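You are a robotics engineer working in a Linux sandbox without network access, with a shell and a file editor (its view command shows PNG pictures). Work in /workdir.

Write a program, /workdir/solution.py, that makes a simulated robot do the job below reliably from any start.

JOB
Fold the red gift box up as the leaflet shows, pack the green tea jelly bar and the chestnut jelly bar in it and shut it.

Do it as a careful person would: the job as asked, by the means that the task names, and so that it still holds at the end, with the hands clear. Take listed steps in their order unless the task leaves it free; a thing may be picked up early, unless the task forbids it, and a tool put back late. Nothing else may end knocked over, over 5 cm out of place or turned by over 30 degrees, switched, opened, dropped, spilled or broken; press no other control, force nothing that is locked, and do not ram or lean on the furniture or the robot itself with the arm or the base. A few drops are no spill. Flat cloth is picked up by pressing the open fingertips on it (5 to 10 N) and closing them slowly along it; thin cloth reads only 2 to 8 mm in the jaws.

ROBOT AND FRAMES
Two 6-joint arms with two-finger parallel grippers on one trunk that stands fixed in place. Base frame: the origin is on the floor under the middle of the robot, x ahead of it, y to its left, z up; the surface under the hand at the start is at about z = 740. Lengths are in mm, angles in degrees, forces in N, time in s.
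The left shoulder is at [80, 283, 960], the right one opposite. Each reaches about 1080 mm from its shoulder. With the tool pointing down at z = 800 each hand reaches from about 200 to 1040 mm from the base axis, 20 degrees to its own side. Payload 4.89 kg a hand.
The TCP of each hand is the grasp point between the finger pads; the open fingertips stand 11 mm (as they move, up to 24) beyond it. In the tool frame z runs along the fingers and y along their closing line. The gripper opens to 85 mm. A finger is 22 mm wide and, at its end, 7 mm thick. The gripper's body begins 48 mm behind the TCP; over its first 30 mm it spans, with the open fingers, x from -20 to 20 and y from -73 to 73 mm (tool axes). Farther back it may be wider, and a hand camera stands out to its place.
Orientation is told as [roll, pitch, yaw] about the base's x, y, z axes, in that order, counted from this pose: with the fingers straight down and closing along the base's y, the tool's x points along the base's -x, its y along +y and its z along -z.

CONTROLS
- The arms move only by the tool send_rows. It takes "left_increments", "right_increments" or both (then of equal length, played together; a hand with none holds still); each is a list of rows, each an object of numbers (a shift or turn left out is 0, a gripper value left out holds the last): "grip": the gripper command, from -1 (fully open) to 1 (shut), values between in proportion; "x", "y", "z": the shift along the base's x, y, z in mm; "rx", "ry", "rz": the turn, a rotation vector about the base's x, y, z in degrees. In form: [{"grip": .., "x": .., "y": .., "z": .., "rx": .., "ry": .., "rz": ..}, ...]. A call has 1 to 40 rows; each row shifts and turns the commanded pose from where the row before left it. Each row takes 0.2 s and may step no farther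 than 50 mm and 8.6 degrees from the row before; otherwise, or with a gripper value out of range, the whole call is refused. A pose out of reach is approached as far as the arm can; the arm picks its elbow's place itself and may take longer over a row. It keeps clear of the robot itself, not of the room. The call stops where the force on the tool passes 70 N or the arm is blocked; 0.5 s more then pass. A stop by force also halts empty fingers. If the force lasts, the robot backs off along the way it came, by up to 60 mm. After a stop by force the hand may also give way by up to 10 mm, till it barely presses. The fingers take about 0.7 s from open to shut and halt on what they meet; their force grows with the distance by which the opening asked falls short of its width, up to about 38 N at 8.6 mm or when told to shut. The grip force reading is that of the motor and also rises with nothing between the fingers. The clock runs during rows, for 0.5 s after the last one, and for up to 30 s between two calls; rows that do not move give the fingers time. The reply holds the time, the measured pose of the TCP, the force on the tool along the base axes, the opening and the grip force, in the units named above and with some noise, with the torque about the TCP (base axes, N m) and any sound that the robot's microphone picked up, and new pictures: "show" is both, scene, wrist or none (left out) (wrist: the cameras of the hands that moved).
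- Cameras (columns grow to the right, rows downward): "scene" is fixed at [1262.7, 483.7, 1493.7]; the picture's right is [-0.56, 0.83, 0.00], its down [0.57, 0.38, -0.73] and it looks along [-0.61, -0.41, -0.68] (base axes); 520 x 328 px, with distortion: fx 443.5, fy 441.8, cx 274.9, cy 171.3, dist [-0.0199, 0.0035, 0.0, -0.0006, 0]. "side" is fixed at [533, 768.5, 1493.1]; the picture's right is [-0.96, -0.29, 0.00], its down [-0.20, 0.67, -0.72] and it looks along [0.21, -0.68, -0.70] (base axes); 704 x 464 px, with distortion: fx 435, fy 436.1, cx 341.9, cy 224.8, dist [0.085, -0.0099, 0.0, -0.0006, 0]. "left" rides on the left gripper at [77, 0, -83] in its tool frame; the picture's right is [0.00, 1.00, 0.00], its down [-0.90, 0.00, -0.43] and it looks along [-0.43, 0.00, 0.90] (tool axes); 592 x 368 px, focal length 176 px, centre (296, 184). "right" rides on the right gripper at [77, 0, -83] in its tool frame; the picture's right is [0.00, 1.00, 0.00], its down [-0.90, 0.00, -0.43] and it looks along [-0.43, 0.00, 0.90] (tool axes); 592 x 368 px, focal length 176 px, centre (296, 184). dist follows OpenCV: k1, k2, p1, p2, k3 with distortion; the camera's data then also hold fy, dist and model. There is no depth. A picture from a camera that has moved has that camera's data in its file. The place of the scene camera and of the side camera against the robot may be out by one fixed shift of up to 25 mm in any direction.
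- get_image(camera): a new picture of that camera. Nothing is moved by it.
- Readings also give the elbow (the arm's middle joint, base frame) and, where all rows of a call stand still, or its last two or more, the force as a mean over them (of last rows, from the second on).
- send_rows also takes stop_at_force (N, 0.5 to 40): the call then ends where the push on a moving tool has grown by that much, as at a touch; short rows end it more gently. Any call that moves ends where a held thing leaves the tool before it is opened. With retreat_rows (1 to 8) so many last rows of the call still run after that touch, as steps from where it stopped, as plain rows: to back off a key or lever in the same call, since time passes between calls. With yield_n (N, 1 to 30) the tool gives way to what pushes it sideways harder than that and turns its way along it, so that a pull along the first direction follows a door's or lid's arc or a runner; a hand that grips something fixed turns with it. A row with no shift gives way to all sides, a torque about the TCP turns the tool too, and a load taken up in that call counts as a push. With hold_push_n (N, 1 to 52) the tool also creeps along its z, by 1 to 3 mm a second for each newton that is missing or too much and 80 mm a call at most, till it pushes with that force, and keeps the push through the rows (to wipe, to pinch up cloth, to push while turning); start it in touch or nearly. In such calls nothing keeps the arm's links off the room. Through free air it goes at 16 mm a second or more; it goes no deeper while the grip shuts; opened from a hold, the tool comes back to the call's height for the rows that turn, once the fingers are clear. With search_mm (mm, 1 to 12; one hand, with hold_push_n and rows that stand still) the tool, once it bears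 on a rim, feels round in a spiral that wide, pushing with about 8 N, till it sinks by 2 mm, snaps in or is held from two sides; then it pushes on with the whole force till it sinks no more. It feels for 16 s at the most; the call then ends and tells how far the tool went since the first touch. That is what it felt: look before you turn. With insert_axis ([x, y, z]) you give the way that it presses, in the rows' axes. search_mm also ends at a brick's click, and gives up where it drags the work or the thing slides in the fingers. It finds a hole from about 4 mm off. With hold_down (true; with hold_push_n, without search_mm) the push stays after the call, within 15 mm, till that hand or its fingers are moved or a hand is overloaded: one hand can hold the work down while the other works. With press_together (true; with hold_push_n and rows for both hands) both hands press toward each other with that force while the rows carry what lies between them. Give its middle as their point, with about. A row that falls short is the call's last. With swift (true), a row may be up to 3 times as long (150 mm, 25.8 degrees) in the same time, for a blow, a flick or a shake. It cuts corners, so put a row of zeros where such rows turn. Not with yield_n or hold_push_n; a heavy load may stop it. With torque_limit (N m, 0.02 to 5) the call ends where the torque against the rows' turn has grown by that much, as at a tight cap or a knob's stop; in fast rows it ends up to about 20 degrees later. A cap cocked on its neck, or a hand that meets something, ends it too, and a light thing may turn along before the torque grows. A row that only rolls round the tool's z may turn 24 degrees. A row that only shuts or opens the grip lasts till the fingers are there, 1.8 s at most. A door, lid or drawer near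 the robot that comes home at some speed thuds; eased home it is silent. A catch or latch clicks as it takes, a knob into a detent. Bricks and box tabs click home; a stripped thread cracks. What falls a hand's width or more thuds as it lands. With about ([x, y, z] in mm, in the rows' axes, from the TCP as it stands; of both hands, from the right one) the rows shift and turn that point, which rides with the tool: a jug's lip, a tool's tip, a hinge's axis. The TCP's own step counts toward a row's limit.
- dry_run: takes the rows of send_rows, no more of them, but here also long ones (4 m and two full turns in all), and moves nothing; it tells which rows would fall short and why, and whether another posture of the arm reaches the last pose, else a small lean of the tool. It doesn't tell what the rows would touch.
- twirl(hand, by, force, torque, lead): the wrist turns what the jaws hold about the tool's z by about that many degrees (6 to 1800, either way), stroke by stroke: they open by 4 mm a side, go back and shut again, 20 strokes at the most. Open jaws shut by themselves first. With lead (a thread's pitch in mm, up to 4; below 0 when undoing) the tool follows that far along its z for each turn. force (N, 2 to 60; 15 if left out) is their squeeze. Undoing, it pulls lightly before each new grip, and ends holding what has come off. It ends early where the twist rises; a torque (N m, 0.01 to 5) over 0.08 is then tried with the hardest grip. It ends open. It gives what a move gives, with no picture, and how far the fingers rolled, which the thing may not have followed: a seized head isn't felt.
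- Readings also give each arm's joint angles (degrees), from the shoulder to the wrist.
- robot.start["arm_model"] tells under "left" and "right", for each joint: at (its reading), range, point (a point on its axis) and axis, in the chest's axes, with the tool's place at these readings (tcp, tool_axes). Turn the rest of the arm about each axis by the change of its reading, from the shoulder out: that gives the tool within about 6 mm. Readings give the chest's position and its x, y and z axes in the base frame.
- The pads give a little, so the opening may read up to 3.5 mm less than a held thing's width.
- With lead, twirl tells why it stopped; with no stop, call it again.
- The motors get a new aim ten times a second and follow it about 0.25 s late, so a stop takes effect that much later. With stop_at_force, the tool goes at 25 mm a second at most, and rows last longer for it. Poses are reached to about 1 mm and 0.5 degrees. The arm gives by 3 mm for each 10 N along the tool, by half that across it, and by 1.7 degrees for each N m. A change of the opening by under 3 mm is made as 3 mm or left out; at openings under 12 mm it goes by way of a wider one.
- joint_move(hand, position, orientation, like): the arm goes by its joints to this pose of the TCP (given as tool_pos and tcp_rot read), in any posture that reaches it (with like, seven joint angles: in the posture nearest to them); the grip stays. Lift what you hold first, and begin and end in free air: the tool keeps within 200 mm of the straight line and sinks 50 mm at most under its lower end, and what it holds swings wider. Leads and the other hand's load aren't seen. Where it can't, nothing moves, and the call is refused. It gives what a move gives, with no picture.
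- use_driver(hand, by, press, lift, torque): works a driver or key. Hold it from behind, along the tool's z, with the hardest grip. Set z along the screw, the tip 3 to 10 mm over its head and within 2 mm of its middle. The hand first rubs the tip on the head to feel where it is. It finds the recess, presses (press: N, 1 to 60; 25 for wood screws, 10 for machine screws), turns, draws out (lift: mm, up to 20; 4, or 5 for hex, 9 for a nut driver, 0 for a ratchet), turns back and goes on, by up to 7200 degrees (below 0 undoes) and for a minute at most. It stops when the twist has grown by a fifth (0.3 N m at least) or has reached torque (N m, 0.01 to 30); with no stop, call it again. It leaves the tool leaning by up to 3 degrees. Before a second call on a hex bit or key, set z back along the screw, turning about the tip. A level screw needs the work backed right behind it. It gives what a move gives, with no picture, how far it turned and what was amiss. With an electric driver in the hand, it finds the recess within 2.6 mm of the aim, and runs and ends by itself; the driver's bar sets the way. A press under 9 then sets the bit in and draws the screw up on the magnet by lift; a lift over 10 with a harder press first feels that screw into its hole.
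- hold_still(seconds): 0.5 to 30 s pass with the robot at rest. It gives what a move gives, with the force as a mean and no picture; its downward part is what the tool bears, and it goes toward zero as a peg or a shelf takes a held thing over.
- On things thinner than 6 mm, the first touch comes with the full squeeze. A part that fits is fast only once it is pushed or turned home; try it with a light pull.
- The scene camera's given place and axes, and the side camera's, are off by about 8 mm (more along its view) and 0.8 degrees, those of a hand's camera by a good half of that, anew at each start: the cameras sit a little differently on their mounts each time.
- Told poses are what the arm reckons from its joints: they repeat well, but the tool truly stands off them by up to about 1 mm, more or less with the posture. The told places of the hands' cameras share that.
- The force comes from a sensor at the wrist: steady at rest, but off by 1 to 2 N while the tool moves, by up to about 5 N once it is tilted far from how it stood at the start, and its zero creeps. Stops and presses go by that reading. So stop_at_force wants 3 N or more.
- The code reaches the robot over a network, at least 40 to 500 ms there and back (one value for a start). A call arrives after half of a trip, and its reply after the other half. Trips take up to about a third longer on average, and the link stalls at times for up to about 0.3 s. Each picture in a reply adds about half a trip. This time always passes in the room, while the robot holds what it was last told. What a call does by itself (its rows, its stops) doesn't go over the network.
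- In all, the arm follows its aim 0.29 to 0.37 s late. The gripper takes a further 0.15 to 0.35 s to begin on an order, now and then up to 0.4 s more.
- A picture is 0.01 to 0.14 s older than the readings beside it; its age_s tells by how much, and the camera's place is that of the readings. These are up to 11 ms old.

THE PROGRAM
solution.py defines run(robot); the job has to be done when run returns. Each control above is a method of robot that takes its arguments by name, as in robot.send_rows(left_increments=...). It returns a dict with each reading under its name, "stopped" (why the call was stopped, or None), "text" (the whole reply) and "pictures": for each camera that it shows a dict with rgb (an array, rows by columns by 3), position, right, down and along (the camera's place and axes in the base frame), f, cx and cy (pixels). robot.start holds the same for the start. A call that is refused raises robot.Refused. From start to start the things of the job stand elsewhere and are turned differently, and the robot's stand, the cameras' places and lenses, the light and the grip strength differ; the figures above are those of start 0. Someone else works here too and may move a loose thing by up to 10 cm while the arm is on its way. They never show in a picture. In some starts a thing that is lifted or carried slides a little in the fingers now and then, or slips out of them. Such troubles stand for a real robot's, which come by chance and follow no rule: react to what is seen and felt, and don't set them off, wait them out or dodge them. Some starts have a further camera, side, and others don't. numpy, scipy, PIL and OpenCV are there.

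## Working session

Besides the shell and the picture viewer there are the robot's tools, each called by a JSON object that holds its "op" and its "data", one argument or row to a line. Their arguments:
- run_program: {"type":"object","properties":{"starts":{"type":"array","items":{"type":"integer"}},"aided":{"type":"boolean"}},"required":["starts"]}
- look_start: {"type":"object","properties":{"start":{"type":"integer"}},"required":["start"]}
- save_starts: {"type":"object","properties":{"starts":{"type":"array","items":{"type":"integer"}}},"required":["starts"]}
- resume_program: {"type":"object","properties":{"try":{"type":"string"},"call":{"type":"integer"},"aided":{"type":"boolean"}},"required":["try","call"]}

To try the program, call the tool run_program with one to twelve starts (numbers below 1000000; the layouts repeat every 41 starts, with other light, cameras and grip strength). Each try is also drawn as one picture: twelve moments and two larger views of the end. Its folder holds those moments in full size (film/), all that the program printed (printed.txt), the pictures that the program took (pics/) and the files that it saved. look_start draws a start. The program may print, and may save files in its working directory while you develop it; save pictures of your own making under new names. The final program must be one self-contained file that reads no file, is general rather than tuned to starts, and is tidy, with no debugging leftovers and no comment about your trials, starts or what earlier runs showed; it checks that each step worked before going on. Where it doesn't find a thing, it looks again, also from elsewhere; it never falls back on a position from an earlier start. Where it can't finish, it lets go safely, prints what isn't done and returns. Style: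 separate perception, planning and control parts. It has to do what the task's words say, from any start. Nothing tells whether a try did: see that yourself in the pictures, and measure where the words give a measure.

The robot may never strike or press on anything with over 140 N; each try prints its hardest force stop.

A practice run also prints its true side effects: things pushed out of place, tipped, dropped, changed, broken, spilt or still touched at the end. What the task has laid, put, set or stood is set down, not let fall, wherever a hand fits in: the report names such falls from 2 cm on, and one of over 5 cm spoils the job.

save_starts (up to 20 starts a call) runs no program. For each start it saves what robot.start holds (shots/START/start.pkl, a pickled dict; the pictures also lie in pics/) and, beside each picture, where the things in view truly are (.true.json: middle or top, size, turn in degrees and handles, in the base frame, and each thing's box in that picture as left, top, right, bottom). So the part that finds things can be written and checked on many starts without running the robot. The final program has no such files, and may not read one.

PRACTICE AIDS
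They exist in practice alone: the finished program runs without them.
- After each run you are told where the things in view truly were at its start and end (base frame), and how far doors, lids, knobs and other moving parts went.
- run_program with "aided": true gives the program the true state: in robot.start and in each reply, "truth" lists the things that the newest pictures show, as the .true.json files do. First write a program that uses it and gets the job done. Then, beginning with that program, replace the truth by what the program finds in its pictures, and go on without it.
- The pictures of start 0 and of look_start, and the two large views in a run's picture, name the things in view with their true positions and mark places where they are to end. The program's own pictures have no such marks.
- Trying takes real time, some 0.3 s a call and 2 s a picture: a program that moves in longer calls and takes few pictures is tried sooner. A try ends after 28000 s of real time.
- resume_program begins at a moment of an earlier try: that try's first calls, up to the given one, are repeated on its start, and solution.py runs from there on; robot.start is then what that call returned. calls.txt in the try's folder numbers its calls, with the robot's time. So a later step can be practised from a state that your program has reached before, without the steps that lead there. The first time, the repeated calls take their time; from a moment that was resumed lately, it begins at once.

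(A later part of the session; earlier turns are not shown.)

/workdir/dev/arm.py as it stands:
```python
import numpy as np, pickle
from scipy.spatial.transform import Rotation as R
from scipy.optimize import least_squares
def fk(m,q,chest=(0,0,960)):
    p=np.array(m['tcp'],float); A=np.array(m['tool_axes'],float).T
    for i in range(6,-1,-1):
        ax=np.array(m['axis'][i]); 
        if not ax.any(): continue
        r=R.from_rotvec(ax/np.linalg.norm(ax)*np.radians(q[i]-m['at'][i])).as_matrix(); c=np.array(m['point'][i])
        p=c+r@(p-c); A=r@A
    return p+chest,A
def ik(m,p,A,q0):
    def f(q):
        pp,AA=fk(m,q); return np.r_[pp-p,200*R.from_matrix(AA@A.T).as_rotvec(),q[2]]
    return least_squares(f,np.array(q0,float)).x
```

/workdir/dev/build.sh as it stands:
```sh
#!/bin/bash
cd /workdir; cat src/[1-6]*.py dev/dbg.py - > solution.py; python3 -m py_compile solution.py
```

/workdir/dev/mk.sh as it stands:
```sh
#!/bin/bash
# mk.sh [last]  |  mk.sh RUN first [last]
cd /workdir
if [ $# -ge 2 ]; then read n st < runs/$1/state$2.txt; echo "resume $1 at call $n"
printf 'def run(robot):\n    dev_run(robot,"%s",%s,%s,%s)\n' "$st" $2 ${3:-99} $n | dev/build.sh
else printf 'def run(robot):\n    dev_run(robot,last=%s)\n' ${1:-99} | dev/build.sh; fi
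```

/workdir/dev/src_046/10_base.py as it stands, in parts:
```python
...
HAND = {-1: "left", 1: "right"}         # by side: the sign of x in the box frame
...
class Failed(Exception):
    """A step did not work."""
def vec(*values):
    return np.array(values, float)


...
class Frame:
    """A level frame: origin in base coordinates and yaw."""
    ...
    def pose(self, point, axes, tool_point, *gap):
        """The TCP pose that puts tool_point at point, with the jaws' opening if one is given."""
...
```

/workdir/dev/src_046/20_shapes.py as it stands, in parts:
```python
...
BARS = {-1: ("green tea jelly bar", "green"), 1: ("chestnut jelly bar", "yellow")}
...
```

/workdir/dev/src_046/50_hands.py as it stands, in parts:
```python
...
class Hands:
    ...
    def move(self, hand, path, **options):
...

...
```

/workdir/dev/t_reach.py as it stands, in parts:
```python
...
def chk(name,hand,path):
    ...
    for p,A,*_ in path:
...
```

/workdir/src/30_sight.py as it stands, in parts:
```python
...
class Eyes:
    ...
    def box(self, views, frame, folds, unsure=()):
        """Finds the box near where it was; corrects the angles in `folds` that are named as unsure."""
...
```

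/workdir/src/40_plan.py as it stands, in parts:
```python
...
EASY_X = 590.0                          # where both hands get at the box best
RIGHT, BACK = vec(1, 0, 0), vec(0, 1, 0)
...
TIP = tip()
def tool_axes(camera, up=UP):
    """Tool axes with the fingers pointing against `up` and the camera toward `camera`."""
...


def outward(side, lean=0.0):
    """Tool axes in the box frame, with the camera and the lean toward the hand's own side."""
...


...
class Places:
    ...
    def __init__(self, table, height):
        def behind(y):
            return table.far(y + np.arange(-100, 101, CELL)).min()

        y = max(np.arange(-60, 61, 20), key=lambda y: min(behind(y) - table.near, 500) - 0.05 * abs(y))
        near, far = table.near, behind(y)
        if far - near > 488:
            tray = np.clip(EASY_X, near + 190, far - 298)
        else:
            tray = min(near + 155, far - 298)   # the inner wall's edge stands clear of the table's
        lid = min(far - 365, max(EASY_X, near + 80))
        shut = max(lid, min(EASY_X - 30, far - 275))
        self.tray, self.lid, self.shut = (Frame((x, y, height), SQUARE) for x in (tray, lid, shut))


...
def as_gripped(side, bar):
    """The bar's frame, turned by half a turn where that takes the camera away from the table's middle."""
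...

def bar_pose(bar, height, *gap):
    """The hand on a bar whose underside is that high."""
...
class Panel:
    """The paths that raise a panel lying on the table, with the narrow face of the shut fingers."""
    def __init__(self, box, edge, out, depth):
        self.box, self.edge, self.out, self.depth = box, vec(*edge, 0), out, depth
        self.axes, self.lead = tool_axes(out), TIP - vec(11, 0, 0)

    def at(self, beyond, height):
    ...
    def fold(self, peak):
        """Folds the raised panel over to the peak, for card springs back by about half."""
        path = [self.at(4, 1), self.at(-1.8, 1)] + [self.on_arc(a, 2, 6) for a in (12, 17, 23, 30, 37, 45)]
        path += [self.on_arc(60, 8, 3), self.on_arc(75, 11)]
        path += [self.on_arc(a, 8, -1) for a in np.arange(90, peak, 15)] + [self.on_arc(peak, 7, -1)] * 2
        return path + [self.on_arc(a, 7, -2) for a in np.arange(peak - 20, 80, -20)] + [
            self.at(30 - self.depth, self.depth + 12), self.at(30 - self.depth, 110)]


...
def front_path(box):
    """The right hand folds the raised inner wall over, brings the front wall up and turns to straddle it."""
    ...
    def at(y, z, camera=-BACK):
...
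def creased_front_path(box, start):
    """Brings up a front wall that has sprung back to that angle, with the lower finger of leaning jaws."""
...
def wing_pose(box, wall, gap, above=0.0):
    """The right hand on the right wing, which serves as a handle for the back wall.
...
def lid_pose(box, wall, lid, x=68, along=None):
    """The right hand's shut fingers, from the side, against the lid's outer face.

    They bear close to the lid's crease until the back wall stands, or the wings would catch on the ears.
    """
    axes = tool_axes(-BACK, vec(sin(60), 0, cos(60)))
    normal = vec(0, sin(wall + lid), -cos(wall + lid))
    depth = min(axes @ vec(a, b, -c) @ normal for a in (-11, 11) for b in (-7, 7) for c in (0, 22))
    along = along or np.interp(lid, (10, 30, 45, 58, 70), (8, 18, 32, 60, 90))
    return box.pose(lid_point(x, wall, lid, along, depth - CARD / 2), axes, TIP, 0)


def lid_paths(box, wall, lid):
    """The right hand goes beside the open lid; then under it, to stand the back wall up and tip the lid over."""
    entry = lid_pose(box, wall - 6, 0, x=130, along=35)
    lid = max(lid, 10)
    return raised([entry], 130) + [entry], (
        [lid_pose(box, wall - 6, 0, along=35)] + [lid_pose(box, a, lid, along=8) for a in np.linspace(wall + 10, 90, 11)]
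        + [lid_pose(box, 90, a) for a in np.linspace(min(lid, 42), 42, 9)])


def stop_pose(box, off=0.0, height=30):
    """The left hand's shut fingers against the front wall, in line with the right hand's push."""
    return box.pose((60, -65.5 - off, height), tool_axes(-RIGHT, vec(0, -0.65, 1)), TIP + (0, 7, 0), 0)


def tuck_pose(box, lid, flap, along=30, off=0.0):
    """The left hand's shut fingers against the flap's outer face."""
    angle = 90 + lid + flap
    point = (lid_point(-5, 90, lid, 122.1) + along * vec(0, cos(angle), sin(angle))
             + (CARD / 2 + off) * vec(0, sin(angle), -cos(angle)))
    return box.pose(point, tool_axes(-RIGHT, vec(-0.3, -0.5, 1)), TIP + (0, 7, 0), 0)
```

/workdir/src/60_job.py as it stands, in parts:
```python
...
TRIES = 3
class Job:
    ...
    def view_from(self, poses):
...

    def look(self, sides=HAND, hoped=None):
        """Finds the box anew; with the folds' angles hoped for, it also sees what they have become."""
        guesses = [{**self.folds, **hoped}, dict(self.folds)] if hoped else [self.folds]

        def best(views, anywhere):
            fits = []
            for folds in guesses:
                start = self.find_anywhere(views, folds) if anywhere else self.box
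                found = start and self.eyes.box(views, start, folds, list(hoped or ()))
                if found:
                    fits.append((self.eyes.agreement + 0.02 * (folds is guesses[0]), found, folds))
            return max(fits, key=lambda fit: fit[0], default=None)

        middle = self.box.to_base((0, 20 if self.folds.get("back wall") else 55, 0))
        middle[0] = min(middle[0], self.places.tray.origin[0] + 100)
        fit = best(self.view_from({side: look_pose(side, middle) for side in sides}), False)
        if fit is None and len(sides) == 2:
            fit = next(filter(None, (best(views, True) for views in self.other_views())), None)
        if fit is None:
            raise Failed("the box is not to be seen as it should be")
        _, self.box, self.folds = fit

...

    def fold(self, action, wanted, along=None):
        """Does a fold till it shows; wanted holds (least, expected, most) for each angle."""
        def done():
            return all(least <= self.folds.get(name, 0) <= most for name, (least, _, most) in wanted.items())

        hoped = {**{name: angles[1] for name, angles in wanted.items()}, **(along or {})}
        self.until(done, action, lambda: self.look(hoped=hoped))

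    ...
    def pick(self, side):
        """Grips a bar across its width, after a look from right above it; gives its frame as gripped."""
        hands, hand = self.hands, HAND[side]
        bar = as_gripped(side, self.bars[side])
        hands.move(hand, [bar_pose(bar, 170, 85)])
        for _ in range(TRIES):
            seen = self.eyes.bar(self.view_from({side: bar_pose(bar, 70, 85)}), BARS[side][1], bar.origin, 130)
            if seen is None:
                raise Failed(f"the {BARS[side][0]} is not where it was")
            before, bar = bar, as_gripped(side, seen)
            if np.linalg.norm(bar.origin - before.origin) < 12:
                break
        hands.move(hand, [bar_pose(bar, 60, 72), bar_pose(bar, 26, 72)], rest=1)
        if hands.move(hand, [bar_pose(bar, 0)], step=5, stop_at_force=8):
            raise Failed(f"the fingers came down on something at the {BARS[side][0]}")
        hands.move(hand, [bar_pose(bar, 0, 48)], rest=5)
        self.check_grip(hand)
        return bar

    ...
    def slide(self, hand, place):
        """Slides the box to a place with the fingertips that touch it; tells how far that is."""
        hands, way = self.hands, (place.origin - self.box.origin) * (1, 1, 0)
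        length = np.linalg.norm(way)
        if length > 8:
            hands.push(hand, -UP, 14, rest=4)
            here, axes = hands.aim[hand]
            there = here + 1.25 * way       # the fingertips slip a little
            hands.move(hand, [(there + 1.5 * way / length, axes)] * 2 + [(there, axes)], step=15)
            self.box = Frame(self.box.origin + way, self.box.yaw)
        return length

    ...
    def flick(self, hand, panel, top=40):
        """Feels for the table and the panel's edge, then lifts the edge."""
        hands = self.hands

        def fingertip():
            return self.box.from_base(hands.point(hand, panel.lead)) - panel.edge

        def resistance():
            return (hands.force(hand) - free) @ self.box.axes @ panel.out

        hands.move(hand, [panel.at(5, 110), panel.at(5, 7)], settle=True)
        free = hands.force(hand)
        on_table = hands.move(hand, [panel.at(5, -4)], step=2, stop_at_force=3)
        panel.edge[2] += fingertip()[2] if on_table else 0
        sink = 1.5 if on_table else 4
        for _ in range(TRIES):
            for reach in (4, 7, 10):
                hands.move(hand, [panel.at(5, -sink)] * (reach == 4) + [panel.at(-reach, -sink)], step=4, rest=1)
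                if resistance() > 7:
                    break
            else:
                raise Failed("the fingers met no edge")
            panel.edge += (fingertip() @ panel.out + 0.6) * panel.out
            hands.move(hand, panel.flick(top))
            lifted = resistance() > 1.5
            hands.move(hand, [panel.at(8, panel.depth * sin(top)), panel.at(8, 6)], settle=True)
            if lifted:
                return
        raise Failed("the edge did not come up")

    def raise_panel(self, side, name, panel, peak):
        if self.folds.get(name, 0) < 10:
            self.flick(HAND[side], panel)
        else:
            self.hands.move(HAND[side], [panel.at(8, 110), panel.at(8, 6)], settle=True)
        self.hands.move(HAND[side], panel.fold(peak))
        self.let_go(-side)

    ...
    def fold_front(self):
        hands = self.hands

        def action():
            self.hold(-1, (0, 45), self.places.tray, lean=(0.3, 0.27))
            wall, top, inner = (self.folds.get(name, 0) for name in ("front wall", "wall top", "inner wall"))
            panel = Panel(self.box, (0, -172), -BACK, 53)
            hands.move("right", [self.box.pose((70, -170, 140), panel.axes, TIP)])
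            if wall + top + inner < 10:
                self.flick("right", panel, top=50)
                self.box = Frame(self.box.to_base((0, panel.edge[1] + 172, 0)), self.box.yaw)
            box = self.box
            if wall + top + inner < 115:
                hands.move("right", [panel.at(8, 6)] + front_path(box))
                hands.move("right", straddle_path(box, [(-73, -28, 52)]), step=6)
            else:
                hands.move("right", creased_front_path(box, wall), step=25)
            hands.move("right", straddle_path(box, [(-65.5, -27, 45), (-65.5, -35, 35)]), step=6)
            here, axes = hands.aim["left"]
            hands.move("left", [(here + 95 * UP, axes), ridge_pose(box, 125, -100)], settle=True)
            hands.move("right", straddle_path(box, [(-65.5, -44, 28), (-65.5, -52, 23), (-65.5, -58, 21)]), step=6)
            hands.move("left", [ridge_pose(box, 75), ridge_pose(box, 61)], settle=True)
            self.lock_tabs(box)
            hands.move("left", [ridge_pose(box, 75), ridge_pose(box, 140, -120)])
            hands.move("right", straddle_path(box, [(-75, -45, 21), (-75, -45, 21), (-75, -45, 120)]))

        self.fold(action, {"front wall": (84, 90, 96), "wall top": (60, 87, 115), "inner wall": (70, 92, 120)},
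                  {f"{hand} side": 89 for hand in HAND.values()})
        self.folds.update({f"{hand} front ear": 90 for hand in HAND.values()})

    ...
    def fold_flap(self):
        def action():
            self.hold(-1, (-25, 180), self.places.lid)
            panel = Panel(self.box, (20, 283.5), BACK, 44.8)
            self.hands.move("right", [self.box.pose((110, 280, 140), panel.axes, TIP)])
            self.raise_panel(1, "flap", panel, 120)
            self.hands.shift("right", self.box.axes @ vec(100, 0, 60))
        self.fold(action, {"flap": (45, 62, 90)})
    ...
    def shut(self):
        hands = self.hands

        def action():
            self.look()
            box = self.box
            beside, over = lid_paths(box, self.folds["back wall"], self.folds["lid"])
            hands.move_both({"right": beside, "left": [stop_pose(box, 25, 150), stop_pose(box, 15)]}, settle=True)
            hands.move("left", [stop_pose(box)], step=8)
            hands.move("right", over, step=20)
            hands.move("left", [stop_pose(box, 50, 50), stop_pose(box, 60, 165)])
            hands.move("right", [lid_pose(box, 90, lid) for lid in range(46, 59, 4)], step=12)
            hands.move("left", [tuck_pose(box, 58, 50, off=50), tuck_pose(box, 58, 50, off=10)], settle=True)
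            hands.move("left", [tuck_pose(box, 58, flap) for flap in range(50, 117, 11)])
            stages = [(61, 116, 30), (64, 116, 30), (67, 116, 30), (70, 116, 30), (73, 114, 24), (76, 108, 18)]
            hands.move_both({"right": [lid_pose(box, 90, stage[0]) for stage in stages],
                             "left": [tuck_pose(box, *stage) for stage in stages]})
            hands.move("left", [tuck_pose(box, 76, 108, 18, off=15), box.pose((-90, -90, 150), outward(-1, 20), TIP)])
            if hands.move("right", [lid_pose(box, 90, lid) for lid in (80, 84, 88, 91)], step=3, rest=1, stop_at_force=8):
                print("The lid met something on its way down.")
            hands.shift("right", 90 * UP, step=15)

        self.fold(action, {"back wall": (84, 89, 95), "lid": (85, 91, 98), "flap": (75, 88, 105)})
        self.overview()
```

View /workdir/runs/047_start8/film.png

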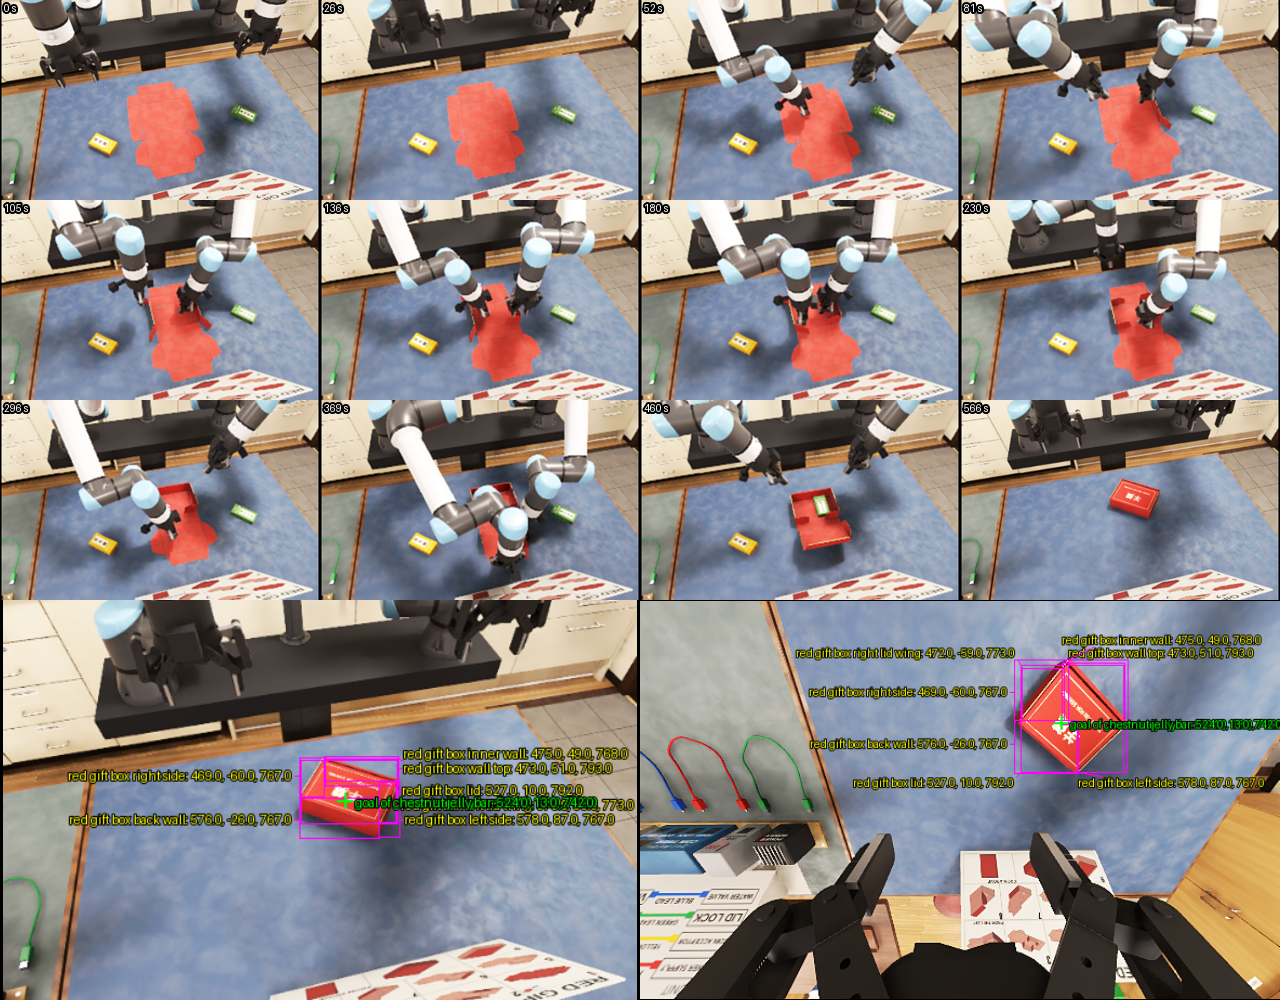

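```bash
cd /workdir; grep -h height runs/047_start*/log.txt | cut -c1-130; awk '/== 6/{f=1} f' runs/047_start23/log.txt | grep -v get_image | cut -c1-170 | sed -n 1,34p; echo; awk '/== 9/{f=1} f' runs/047_start25/log.txt | grep -v get_image | cut -c1-200 | sed -n 1,14p;  awk '/== 9/{f=1} f' runs/047_start34/log.txt | grep -v get_image | cut -c1-200 | sed -n 9,14p; echo; awk '/== 1 /{f=1} f' runs/047_start31/log.txt | grep -v get_image | cut -c1-200 | sed -n 1,24p
```

```text
  height 740.3 near 304.0 places [582.    0.  740.3] [515.    0.  740.3] [560.    0.  740.3] {'left': array([-2.7, -0.6,  2.3,  0.
  height 740.2 near 304.0 places [459.   60.  740.2] [399.   60.  740.2] [489.   60.  740.2] {'left': array([ 2.3, -1.2, -7.2,  0.
  height 740.4 near 504.0 places [694.   40.  740.4] [590.   40.  740.4] [590.   40.  740.4] {'left': array([-0.8, -2.3, -3.1, -0.
  height 740.0 near 356.0 places [590.   0. 740.] [539.   0. 740.] [560.   0. 740.] {'left': array([-3.3,  2.9, -0.9,  0.1,  0.3, 
  height 739.5 near 504.0 places [694.    0.  739.5] [590.    0.  739.5] [590.    0.  739.5] {'left': array([-4.5, -2.6,  1.1,  0.
  height 740.2 near 304.0 places [590.    0.  740.2] [527.    0.  740.2] [560.    0.  740.2] {'left': array([ 0.1, -0.5,  4.3,  0.
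== 6 fold the front wall over and lock its tabs after call 124 t=247.9
125 t=250.8 l[7] [514.9, 62.5, 837.7] F[0.2, -1.5, -0.1] g0.0/17.6 (r F[-1.9, 0.3, 0.8]) 
126 t=252.1 (l F[0.4, -1.5, 0.0]) r[3] [517.9, -66.1, 975.5] F[-2.0, -0.1, 1.6] g0.0/16.3 
  look127 [463.4  59.9] -93.9 a=0.97 err[-0.6 -0.1] 0.1 
128 t=253.7 l[3] [515.2, 62.6, 774.9] F[0.2, -1.2, -0.3] g0.0/17.6 (r F[-2.1, -0.3, 2.0]) 
129 t=255.6 l[8] [515.4, 62.5, 767.7] F[-0.3, -1.7, 1.7] g0.0/17.9 (r F[-1.6, 0.0, 1.6]) stopped in row 7 (left hand): F
130 t=257.3 l[5] [515.6, 62.7, 766.6] F[-6.3, 0.1, 25.0] g0.0/12.2 (r F[-2.0, -0.3, 1.9]) 
131 t=258.7 (l F[-5.7, -0.1, 24.8]) r[3] [517.8, -65.4, 976.1] F[-2.0, -0.7, 1.3] g0.0/16.7 
  look132 [463.7  59.9] -93.9 a=0.98 err[-1.3 -0.1] 0.1 
133 t=262.0 (l F[-5.3, -0.1, 24.7]) r[12] [289.5, 1.5, 904.3] F[0.1, -0.7, 0.1] g0.0/16.3 
134 t=264.1 (l F[-5.1, -0.3, 24.6]) r[7] [276.9, 72.2, 771.5] F[-0.2, -0.7, 0.2] g0.0/16.3 
135 t=266.0 (l F[-4.9, -0.4, 24.5]) r[6] [276.1, 72.4, 760.4] F[0.3, 0.0, 0.5] g0.0/16.6 
136 t=267.7 (l F[-4.0, -0.6, 23.8]) r[5] [278.9, 72.9, 760.6] F[-18.4, 2.7, 5.3] g0.0/16.8 
137 t=270.0 (l F[-4.5, -0.4, 24.6]) r[8] [299.9, 71.0, 804.5] F[-0.8, -0.4, 0.3] g0.0/16.0 
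138 t=271.5 (l F[-4.4, -0.3, 24.6]) r[4] [269.6, 72.8, 770.5] F[-0.5, -0.4, 0.5] g0.0/16.0 
139 t=273.6 (l F[-3.8, -0.6, 23.9]) r[7] [278.8, 72.7, 760.0] F[-10.8, -0.3, 3.6] g0.0/16.6 
140 t=275.9 (l F[-4.1, -0.3, 24.4]) r[8] [300.5, 71.2, 804.8] F[-0.2, -0.2, 0.1] g0.0/16.0 
141 t=277.4 (l F[-4.0, -0.8, 24.3]) r[4] [269.9, 73.2, 769.9] F[-0.3, 0.2, 0.0] g0.0/16.7 
142 t=279.5 (l F[-3.4, -0.8, 24.0]) r[7] [278.6, 72.5, 760.2] F[-12.2, 1.4, 1.8] g0.0/16.2 
143 t=281.8 (l F[-3.8, -0.8, 24.2]) r[8] [300.5, 71.0, 805.3] F[-0.8, -0.4, 0.0] g0.0/16.6 
144 t=283.4 (l F[-3.0, -0.6, 24.1]) r[4] [270.3, 72.8, 770.6] F[-0.4, -0.1, 0.2] g0.0/16.0 
145 t=291.5 l[13] [515.2, 62.7, 921.7] F[-0.5, -0.8, -0.7] g11.1/0.0 r[13] [270.4, 73.4, 930.0] F[-0.4, -0.6, -0.6] g11.8/0.2 
146 t=295.0 l[14] [518.5, 178.5, 976.1] F[0.5, -0.5, 1.0] g0.0/16.0 r[14] [518.6, -66.2, 975.4] F[-2.0, 0.5, 1.0] g0.0/17.8 
  look148 [464.4  59.8] -94.0 a=0.90 err[-0.6 -0.2] 0.0 FW=5/-0 WT=-5/0 IW=-4/0 LS=82/83 RS=86/83
  look148 [464.4  60. ] -94.0 a=0.98 err[-0.6 -0. ] -0.0 FW=-3/-0 WT=9/0 IW=-1/0 LS=84/83 RS=84/83
149 t=297.8 l[7] [516.1, 62.2, 838.1] F[0.0, -1.2, 0.0] g0.0/15.7 (r F[-1.3, 0.2, 0.7]) 
150 t=299.1 (l F[0.1, -0.9, 0.1]) r[3] [519.5, -65.5, 976.3] F[-1.6, 0.5, 1.1] g0.0/17.9 
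  look151 [464.3  59.8] -93.9 a=0.98 err[-0.7 -0.2] 0.1 
152 t=300.6 l[3] [515.8, 62.5, 775.5] F[-0.4, -0.8, 0.5] g0.0/15.9 (r F[-1.4, 0.5, 0.9]) 
153 t=302.6 l[8] [516.4, 62.6, 767.6] F[-0.3, -1.4, 1.5] g0.0/16.0 (r F[-1.3, 0.2, 1.0]) stopped in row 7 (left hand): F
154 t=304.4 l[5] [516.4, 62.6, 766.6] F[-6.3, 0.0, 24.9] g0.0/12.3 (r F[-1.4, 0.8, 1.1]) 
155 t=305.7 (l F[-6.0, 0.0, 24.7]) r[3] [518.7, -65.7, 976.0] F[-1.4, 0.7, 1.3] g0.0/17.5 
  look156 [464.5  60. ] -93.9 a=0.98 err[-0.5 -1. ] 0.1 
157 t=309.0 (l F[-5.4, -0.6, 24.8]) r[12] [290.1, 1.4, 904.3] F[0.3, 0.0, 0.3] g0.0/17.9 

== 9 crease the flap after call 211 t=450.1
212 t=453.5 l[7] [770.8, 76.4, 837.8] F[-1.1, -0.3, 0.0] g0.0/25.3 (r F[-1.1, -1.4, 1.1]) 
213 t=455.8 (l F[-0.6, -0.3, -0.3]) r[3] [645.9, -80.4, 977.2] F[-0.3, -1.8, 0.9] g0.0/25.8 
  look214 [592.1  40.2] -89.1 a=0.98 err[1.1 0.2] -0.1 
215 t=457.7 l[3] [771.9, 76.2, 776.7] F[-1.7, 0.1, 0.2] g0.0/24.9 (r F[-0.7, -1.7, 0.6]) 
216 t=459.8 l[8] [772.0, 76.7, 768.3] F[-0.7, 0.2, 0.7] g0.0/22.6 (r F[-0.9, -1.9, 0.6]) stopped in row 7 (left hand): F
217 t=461.7 l[5] [771.9, 76.5, 767.9] F[-7.9, 1.6, 24.0] g0.0/23.0 (r F[-0.8, -1.7, 0.8]) 
218 t=463.2 (l F[-8.2, 0.8, 23.8]) r[3] [646.4, -80.7, 976.7] F[-0.5, -1.6, 1.0] g0.0/25.1 
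  look219 [592.2  40.8] -89.2 a=0.99 err[1.2 0.8] -0.2 
220 t=467.7 (l F[-7.7, 1.4, 23.9]) r[12] [874.6, -65.6, 904.1] F[-0.1, 0.2, 0.3] g0.0/25.8 
221 t=469.2 (l F[-7.4, 0.3, 23.7]) r[8] [880.4, -30.7, 892.4] F[0.3, -0.3, 0.7] g0.0/26.1 right hand out of reach, approached as far as the arm can: row 2 (row 2: joint 3 at its end (1 is at the shoul
222 t=476.2 l[13] [771.5, 76.7, 802.4] F[-0.8, 0.1, -1.1] g12.1/0.1 r[13] [878.3, -31.7, 909.8] F[0.2, -0.4, 0.2] g12.1/0.0 right hand out of reach, approached as far as the arm can: row 6 (row 6: joi
223 t=480.8 l[14] [647.3, 163.6, 976.3] F[-1.6, -0.1, -0.5] g0.0/26.7 r[14] [646.5, -81.4, 976.3] F[-0.7, -1.4, 1.4] g0.0/26.6 
  look225 [591.8  40.8] -89.2 a=0.99 err[0.8 0.8] -0.2 FL=0/0
  look200 [596.8   3. ] -88.6 a=1.00 err[-0.2 -0. ] 0.4 
201 t=434.6 (l F[-8.2, 0.8, 25.0]) r[12] [879.0, -100.8, 903.3] F[-0.7, -0.1, -0.9] g0.0/25.9 
202 t=436.0 (l F[-6.7, 2.4, 23.5]) r[8] [889.1, -45.5, 884.8] F[-0.2, -0.2, -0.4] g0.0/26.1 right hand out of reach, approached as far as the arm can: row 2 (row 2: joint 3 at its end (1 is at the sho
203 t=438.5 l[13] [776.2, 40.4, 777.5] F[-1.0, 0.1, -0.8] g10.7/0.0 r[13] [888.7, -46.4, 895.5] F[-0.2, -0.2, -1.3] g11.9/0.0 right hand out of reach, approached as far as the arm can: row 5 (row 5: j
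204 t=442.2 l[14] [652.2, 126.0, 975.8] F[-1.4, -0.2, -0.9] g0.0/25.6 r[14] [651.9, -117.5, 974.3] F[-0.4, 0.3, -0.6] g0.0/25.6 
  look206 [596.8   3. ] -88.6 a=1.00 err[-0.2  0. ] 0.4 FL=0/1

== 1 lay the blank square to the robot after call 14 t=21.3
15 t=24.9 l[13] [625.8, 220.0, 1131.0] F[-0.3, 0.0, -0.2] g85.1/0.0 r[13] [626.0, -219.2, 1130.6] F[-0.4, -0.3, -0.2] g85.1/0.0 
  look17 [681.3  48.4] 47.1 a=1.01 err[-0.7  0.4] 0.1 
  bar17 green [769.3 239.2] -33.5 a=1.00 err[-1.7 -0.8] 0.5
  bar17 yellow [ 749.3 -274.7] -181.8 a=0.75 err[ 2.3 -0.7] 0.2
18 t=29.9 l[15] [769.8, 239.8, 938.6] F[-0.1, 0.1, -0.2] g85.1/0.0 (r F[-0.1, 0.3, -0.5]) 
19 t=31.6 l[5] [769.6, 239.3, 838.9] F[-0.4, 0.0, 0.2] g85.1/0.0 (r F[0.5, -0.3, -0.2]) 
  bar20 green [770.5 238.1] -33.8 a=0.82 err[-0.5 -1.9] 0.2
21 t=33.1 l[3] [770.5, 237.9, 794.6] F[-0.2, -0.3, 0.1] g72.5/0.0 (r F[0.0, -0.2, 0.4]) 
22 t=35.2 l[6] [771.2, 237.4, 777.6] F[-0.6, 0.3, 2.5] g72.5/0.6 (r F[0.2, -0.2, 0.3]) stopped in row 6 (left hand): F
23 t=38.5 l[13] [770.3, 237.6, 929.5] F[-0.2, 0.1, 0.3] g72.5/0.0 r[13] [626.0, -219.3, 1130.6] F[0.2, -0.4, 0.5] g85.1/0.0 
24 t=42.6 l[17] [626.4, 220.4, 1130.4] F[0.5, -0.1, -0.4] g85.1/0.0 r[17] [625.8, -220.1, 1129.4] F[0.3, -0.2, 0.9] g85.1/0.1 
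  look26 [681.5  48.5] 47.1 a=1.00 err[-0.5  0.5] 0.1 
  bar26 green [823.9 235.2] -35.7 a=1.00 err[-0.1  1.2] 0.3
  bar26 yellow [ 749.7 -274.6] -181.3 a=0.77 err[ 2.7 -0.6] 0.7
27 t=45.8 l[7] [824.4, 234.7, 938.4] F[-0.1, -0.5, -0.2] g85.1/0.1 (r F[-0.3, -0.7, 0.6]) 
28 t=47.5 l[5] [823.5, 234.6, 838.8] F[0.1, -0.1, -0.3] g85.1/0.0 (r F[-0.7, -0.1, 0.6]) 
  bar29 green [823.2 234.4] -35.8 a=0.94 err[-0.8  0.4] 0.2
30 t=49.0 l[3] [824.0, 234.5, 794.4] F[0.0, 0.3, -0.1] g72.5/0.0 (r F[-0.3, -0.5, 0.4]) 
31 t=51.0 l[6] [824.2, 234.5, 768.8] F[-0.6, 0.0, 0.6] g72.5/0.0 (r F[0.0, -0.9, 0.5]) 
32 t=53.5 l[6] [823.6, 234.7, 768.8] F[-0.2, 0.3, 0.1] g52.2/19.4 (r F[-0.4, -0.5, 0.4]) 
33 t=56.0 l[9] [788.8, 392.3, 781.2] F[-0.1, -0.4, -2.0] g52.2/19.3 (r F[-0.4, -0.5, 0.2]) 
34 t=58.4 l[9] [788.6, 392.3, 768.7] F[0.5, -0.6, 0.4] g52.2/18.7 (r F[-0.2, -0.4, 0.1]) stopped in row 9 (left hand): F
35 t=60.1 l[4] [788.6, 392.3, 768.8] F[0.2, -0.2, 0.3] g58.5/0.0 (r F[-0.1, -0.6, 0.0]) 
```

```bash
cd /workdir; cat > dev/sub.py <<'E'
def sub(p,pairs):
    s=open(p).read()
    for a,b in pairs:
        assert s.count(a)==1,(p,a,s.count(a))
        s=s.replace(a,b)
    open(p,'w').write(s)
E
python3 - <<'E'
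import sys; sys.path.insert(0,'dev')
from sub import sub
sub('src/40_plan.py',[
("- 0.05 * abs(y))","- 0.2 * abs(y))"),
('''        if far - near > 488:
            tray = np.clip(EASY_X, near + 190, far - 298)
        else:
            tray = min(near + 155, far - 298)   # the inner wall's edge stands clear of the table's
        lid = min(far - 365, max(EASY_X, near + 80))
''','''        if far - near > 478:
            tray = min(max(EASY_X, near + 190), far - 298)
        else:
            tray = min(near + 139, far - 298)   # the inner wall's edge stands well out over the table's
        lid = min(far - 365, max(EASY_X - 40, near + 55))
'''),
('''        self.axes, self.lead = tool_axes(out), TIP - vec(11, 0, 0)
''','''        self.axes, self.lead, self.clear = tool_axes(out), TIP - vec(11, 0, 0), depth + 35
'''),
("self.at(30 - self.depth, 110)]","self.at(30 - self.depth, self.clear)]"),
('''    along = along or np.interp(lid, (10, 30, 45, 58, 70), (8, 18, 32, 60, 90))
''','''    along = along or np.interp(lid, (10, 30, 45, 54, 58), (8, 18, 32, 58, 82))
'''),
('''    entry = lid_pose(box, wall - 6, 0, x=130, along=35)
    lid = max(lid, 10)
''','''    wall, lid = np.clip(wall, 26, 80), np.clip(lid, 10, 45)
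    entry = lid_pose(box, wall - 6, 0, x=130, along=35)
'''),
("for a in np.linspace(min(lid, 42), 42, 9)])","for a in np.linspace(lid, 60, 15)])"),
('''tool_axes(-RIGHT, vec(0, -0.65, 1)), TIP + (0, 7, 0), 0)''','''tool_axes(-BACK, vec(0, -0.65, 1)), TIP - (11, 0, 0), 0)'''),
('''tool_axes(-RIGHT, vec(-0.3, -0.5, 1)), TIP + (0, 7, 0), 0)''','''tool_axes(-BACK, vec(-0.1, -0.5, 1)), TIP - (11, 0, 0), 0)'''),
])
sub('src/60_job.py',[
("[panel.at(5, 110), panel.at(5, 7)]","[panel.at(5, panel.clear), panel.at(5, 7)]"),
("[panel.at(8, 110), panel.at(8, 6)]","[panel.at(8, panel.clear), panel.at(8, 6)]"),
("self.box.pose((110, 280, 140), panel.axes, TIP)","self.box.pose((110, 265, 105), panel.axes, TIP)"),
("self.box.axes @ vec(100, 0, 60))","self.box.axes @ vec(100, -30, 60))"),
("self.box.pose((70, -170, 140), panel.axes, TIP)","self.box.pose((70, -160, 110), panel.axes, TIP)"),
("if length > 8:","if length > 6:"),
('''    def look(self, sides=HAND, hoped=None):
        """Finds the box anew; with the folds' angles hoped for, it also sees what they have become."""
        guesses = [{**self.folds, **hoped}, dict(self.folds)] if hoped else [self.folds]
''','''    def look(self, sides=HAND, hoped=None, feared=None):
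        """Finds the box anew; given the folds' angles that may have come about, it also sees what they are."""
        guesses = [{**self.folds, **angles} for angles in (hoped, feared) if angles] + [dict(self.folds)]
'''),
('''    def fold(self, action, wanted, along=None):
        """Does a fold till it shows; wanted holds (least, expected, most) for each angle."""
''','''    def fold(self, action, wanted, along=None, sprung=None):
        """Does a fold till it shows.

        wanted holds (least, expected, most) for each angle, along the angles that change with them,
        and sprung the angles to which the card goes back if it does not catch.
        """
'''),
("lambda: self.look(hoped=hoped))","lambda: self.look(hoped=hoped, feared=sprung))"),
('''                  {f"{hand} side": 89 for hand in HAND.values()})
''','''                  {f"{hand} side": 89 for hand in HAND.values()}, {"front wall": 51, "wall top": 38, "inner wall": 72})
'''),
('''            hands.move("left", [stop_pose(box, 50, 50), stop_pose(box, 60, 165)])
            hands.move("right", [lid_pose(box, 90, lid) for lid in range(46, 59, 4)], step=12)
            hands.move("left", [tuck_pose(box, 58, 50, off=50), tuck_pose(box, 58, 50, off=10)], settle=True)
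            hands.move("left", [tuck_pose(box, 58, flap) for flap in range(50, 117, 11)])
            stages = [(61, 116, 30), (64, 116, 30), (67, 116, 30), (70, 116, 30), (73, 114, 24), (76, 108, 18)]
''','''            hands.move("left", [stop_pose(box, 45, 35), stop_pose(box, 50, 160), tuck_pose(box, 60, 50, off=45),
                                tuck_pose(box, 60, 50, off=12)], settle=True)
            hands.move("left", [tuck_pose(box, 60, flap) for flap in range(50, 117, 11)])
            stages = [(62, 116, 30), (64, 116, 30), (67, 116, 30), (70, 116, 30), (73, 114, 24), (76, 108, 18)]
'''),
('''box.pose((-90, -90, 150), outward(-1, 20), TIP)])
            if hands.move("right", [lid_pose(box, 90, lid) for lid in (80, 84, 88, 91)], step=3, rest=1, stop_at_force=8):
                print("The lid met something on its way down.")
''','''tuck_pose(box, 60, 50, off=50)])
            hands.move("right", [lid_pose(box, 90, lid) for lid in (80, 84, 88, 91)], step=3, rest=1, stop_at_force=8)
'''),
('''"flap": (75, 88, 105)})
''','''"flap": (75, 88, 105)},
                  sprung={"back wall": 48, "lid": 34, "flap": 48})
'''),
('''        for _ in range(TRIES):
            seen = self.eyes.bar(self.view_from({side: bar_pose(bar, 70, 85)}), BARS[side][1], bar.origin, 130)
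            if seen is None:
                raise Failed(f"the {BARS[side][0]} is not where it was")
            before, bar = bar, as_gripped(side, seen)
            if np.linalg.norm(bar.origin - before.origin) < 12:
                break
        hands.move(hand, [bar_pose(bar, 60, 72), bar_pose(bar, 26, 72)], rest=1)
''','''        height = 70
        for _ in range(2 * TRIES):
            seen = self.eyes.bar(self.view_from({side: bar_pose(bar, height, 72)}), BARS[side][1], bar.origin, 130)
            if seen is None:
                raise Failed(f"the {BARS[side][0]} is not where it was")
            before, bar = bar, as_gripped(side, seen)
            moved = np.linalg.norm(bar.origin - before.origin) > 12
            if height < 70 and not moved:
                break
            height = 70 if moved else 26
            hands.move(hand, [bar_pose(before, height + 10, 72)] * moved)
        hands.move(hand, [bar_pose(bar, 26, 72)], rest=1)
'''),
])
s=open('src/60_job.py').read()
s=s.replace('''            hands.move(hand, [bar_pose(before, height + 10, 72)] * moved)
''','''            if moved:
                hands.move(hand, [bar_pose(before, height, 72)])
''')
open('src/60_job.py','w').write(s)
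E
cat > /tmp/r.py <<'E'
exec(open('dev/t_reach.py').read().split('for x in (383')[0])
for x,y in ((383,0),(473,0),(565,20),(575,40)):
    b=Frame((x,y,740),-90); print('box',x)
    chk('wing','right',[wing_pose(b,0,0,110)]+[wing_pose(b,w,0) for w in range(0,91,10)]+[wing_pose(b,45,0,70)])
    P=Panel(b,(20,283.5),BACK,44.8)
    chk('flap','right',[b.pose((110,265,105),tool_axes(BACK),TIP),P.at(8,P.clear)]+P.fold(120))
    chk('lid','right',sum(lid_paths(b,30,0),[])+[lid_pose(b,90,91)]); chk('stop','left',[stop_pose(b,25,150),stop_pose(b),stop_pose(b,45,35),stop_pose(b,50,160)])
    chk('tuck','left',[tuck_pose(b,60,50,off=50),tuck_pose(b,70,116)])
b=Frame((440,0,740),-90); chk('front','right',front_path(b)); chk('cfront','right',creased_front_path(b,50))
E
python3 /tmp/r.py
```

```text
[[-170.0, 170.0], [-95.0, 112.0], [0.0, 0.0], [2.0, 164.0], [-66.0, 273.0], [-170.0, 170.0], [-175.0, 175.0]] [[-170.0, 170.0], [-95.0, 112.0], [0.0, 0.0], [2.0, 164.0], [-66.0, 273.0], [-170.0, 170.0], [-175.0, 175.0]]
box 383
wing          r err 0 [16. 14. 65. 69. 79. 12.] [ 39.  52. 140. 193. 115.  31.]
flap          r err 0 [ 16.  31.  76. 119.  90. 196.] [ 25.  48.  91. 130.  90. 205.]
lid           r err 0 [ -9.  18. 125. 129.  30. -18.] [ -1.  42. 152. 177.  31.  -3.]
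stop          l err 0 [ 62.  13. 123. 150. 119.  58.] [ 68.  32. 127. 174. 120.  64.]
tuck          l err 0 [ 51.   4. 135. 159. 107.  49.] [ 55.  20. 136. 178. 108.  53.]
box 473
wing          r err 0 [15. 22. 50. 69. 82. 12.] [ 33.  58. 133. 206. 115.  24.]
flap          r err 0 [ 14.  41.  57. 109.  90. 194.] [ 22.  57.  74. 122.  90. 202.]
lid           r err 0 [ -8.  24. 110. 126.  30. -15.] [ -1.  46. 138. 167.  31.  -3.]
stop          l err 0 [ 53.  16. 120. 155. 116.  48.] [ 58.  35. 123. 177. 117.  53.]
tuck          l err 0 [ 42.   9. 130. 162. 103.  40.] [ 45.  24. 130. 177. 105.  44.]
box 565
wing          r err 0 [15. 30. 30. 68. 84. 14.] [ 31.  66. 120. 216. 116.  20.]
flap          r err 0 [ 14.  55.  15.  89.  90. 194.] [ 21.  75.  50. 110.  90. 201.]
lid           r err 0 [ -5.  32.  93. 124.  30.  -9.] [  1.  53. 123. 162.  30.   2.]
stop          l err 0 [ 44.  19. 116. 160. 112.  39.] [ 48.  38. 120. 179. 114.  43.]
tuck          l err 0 [ 33.  14. 123. 163. 100.  32.] [ 36.  28. 125. 176. 101.  35.]
box 575
wing          r err 0 [16. 32. 22. 65. 84. 15.] [ 33.  69. 117. 215. 118.  22.]
flap          r err 4 [ 15.  58. -43.  61.  90. 195.] [ 22. 105.  43. 101.  90. 202.]
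lid           r err 0 [ -3.  34.  90. 126.  30.  -6.] [  3.  55. 120. 165.  30.   6.]
stop          l err 0 [ 41.  18. 118. 162. 111.  37.] [ 45.  37. 122. 181. 113.  40.]
tuck          l err 0 [ 30.  13. 125. 164.  98.  30.] [ 33.  27. 126. 177. 100.  32.]
front         r err 0 [ 34.  17. 115. 137.  90. -56.] [ 48.  22. 131. 153.  90.  48.]
cfront        r err 0 [ 33.  10. 122. 142.  90. -57.] [ 52.  31. 139. 196. 119. -45.]
```

```bash
cd /workdir; sed -i 's/max(EASY_X - 40, near + 55))/max(EASY_X - 55, near + 38))/' src/40_plan.py; dev/mk.sh
```

```text
(no output)
```

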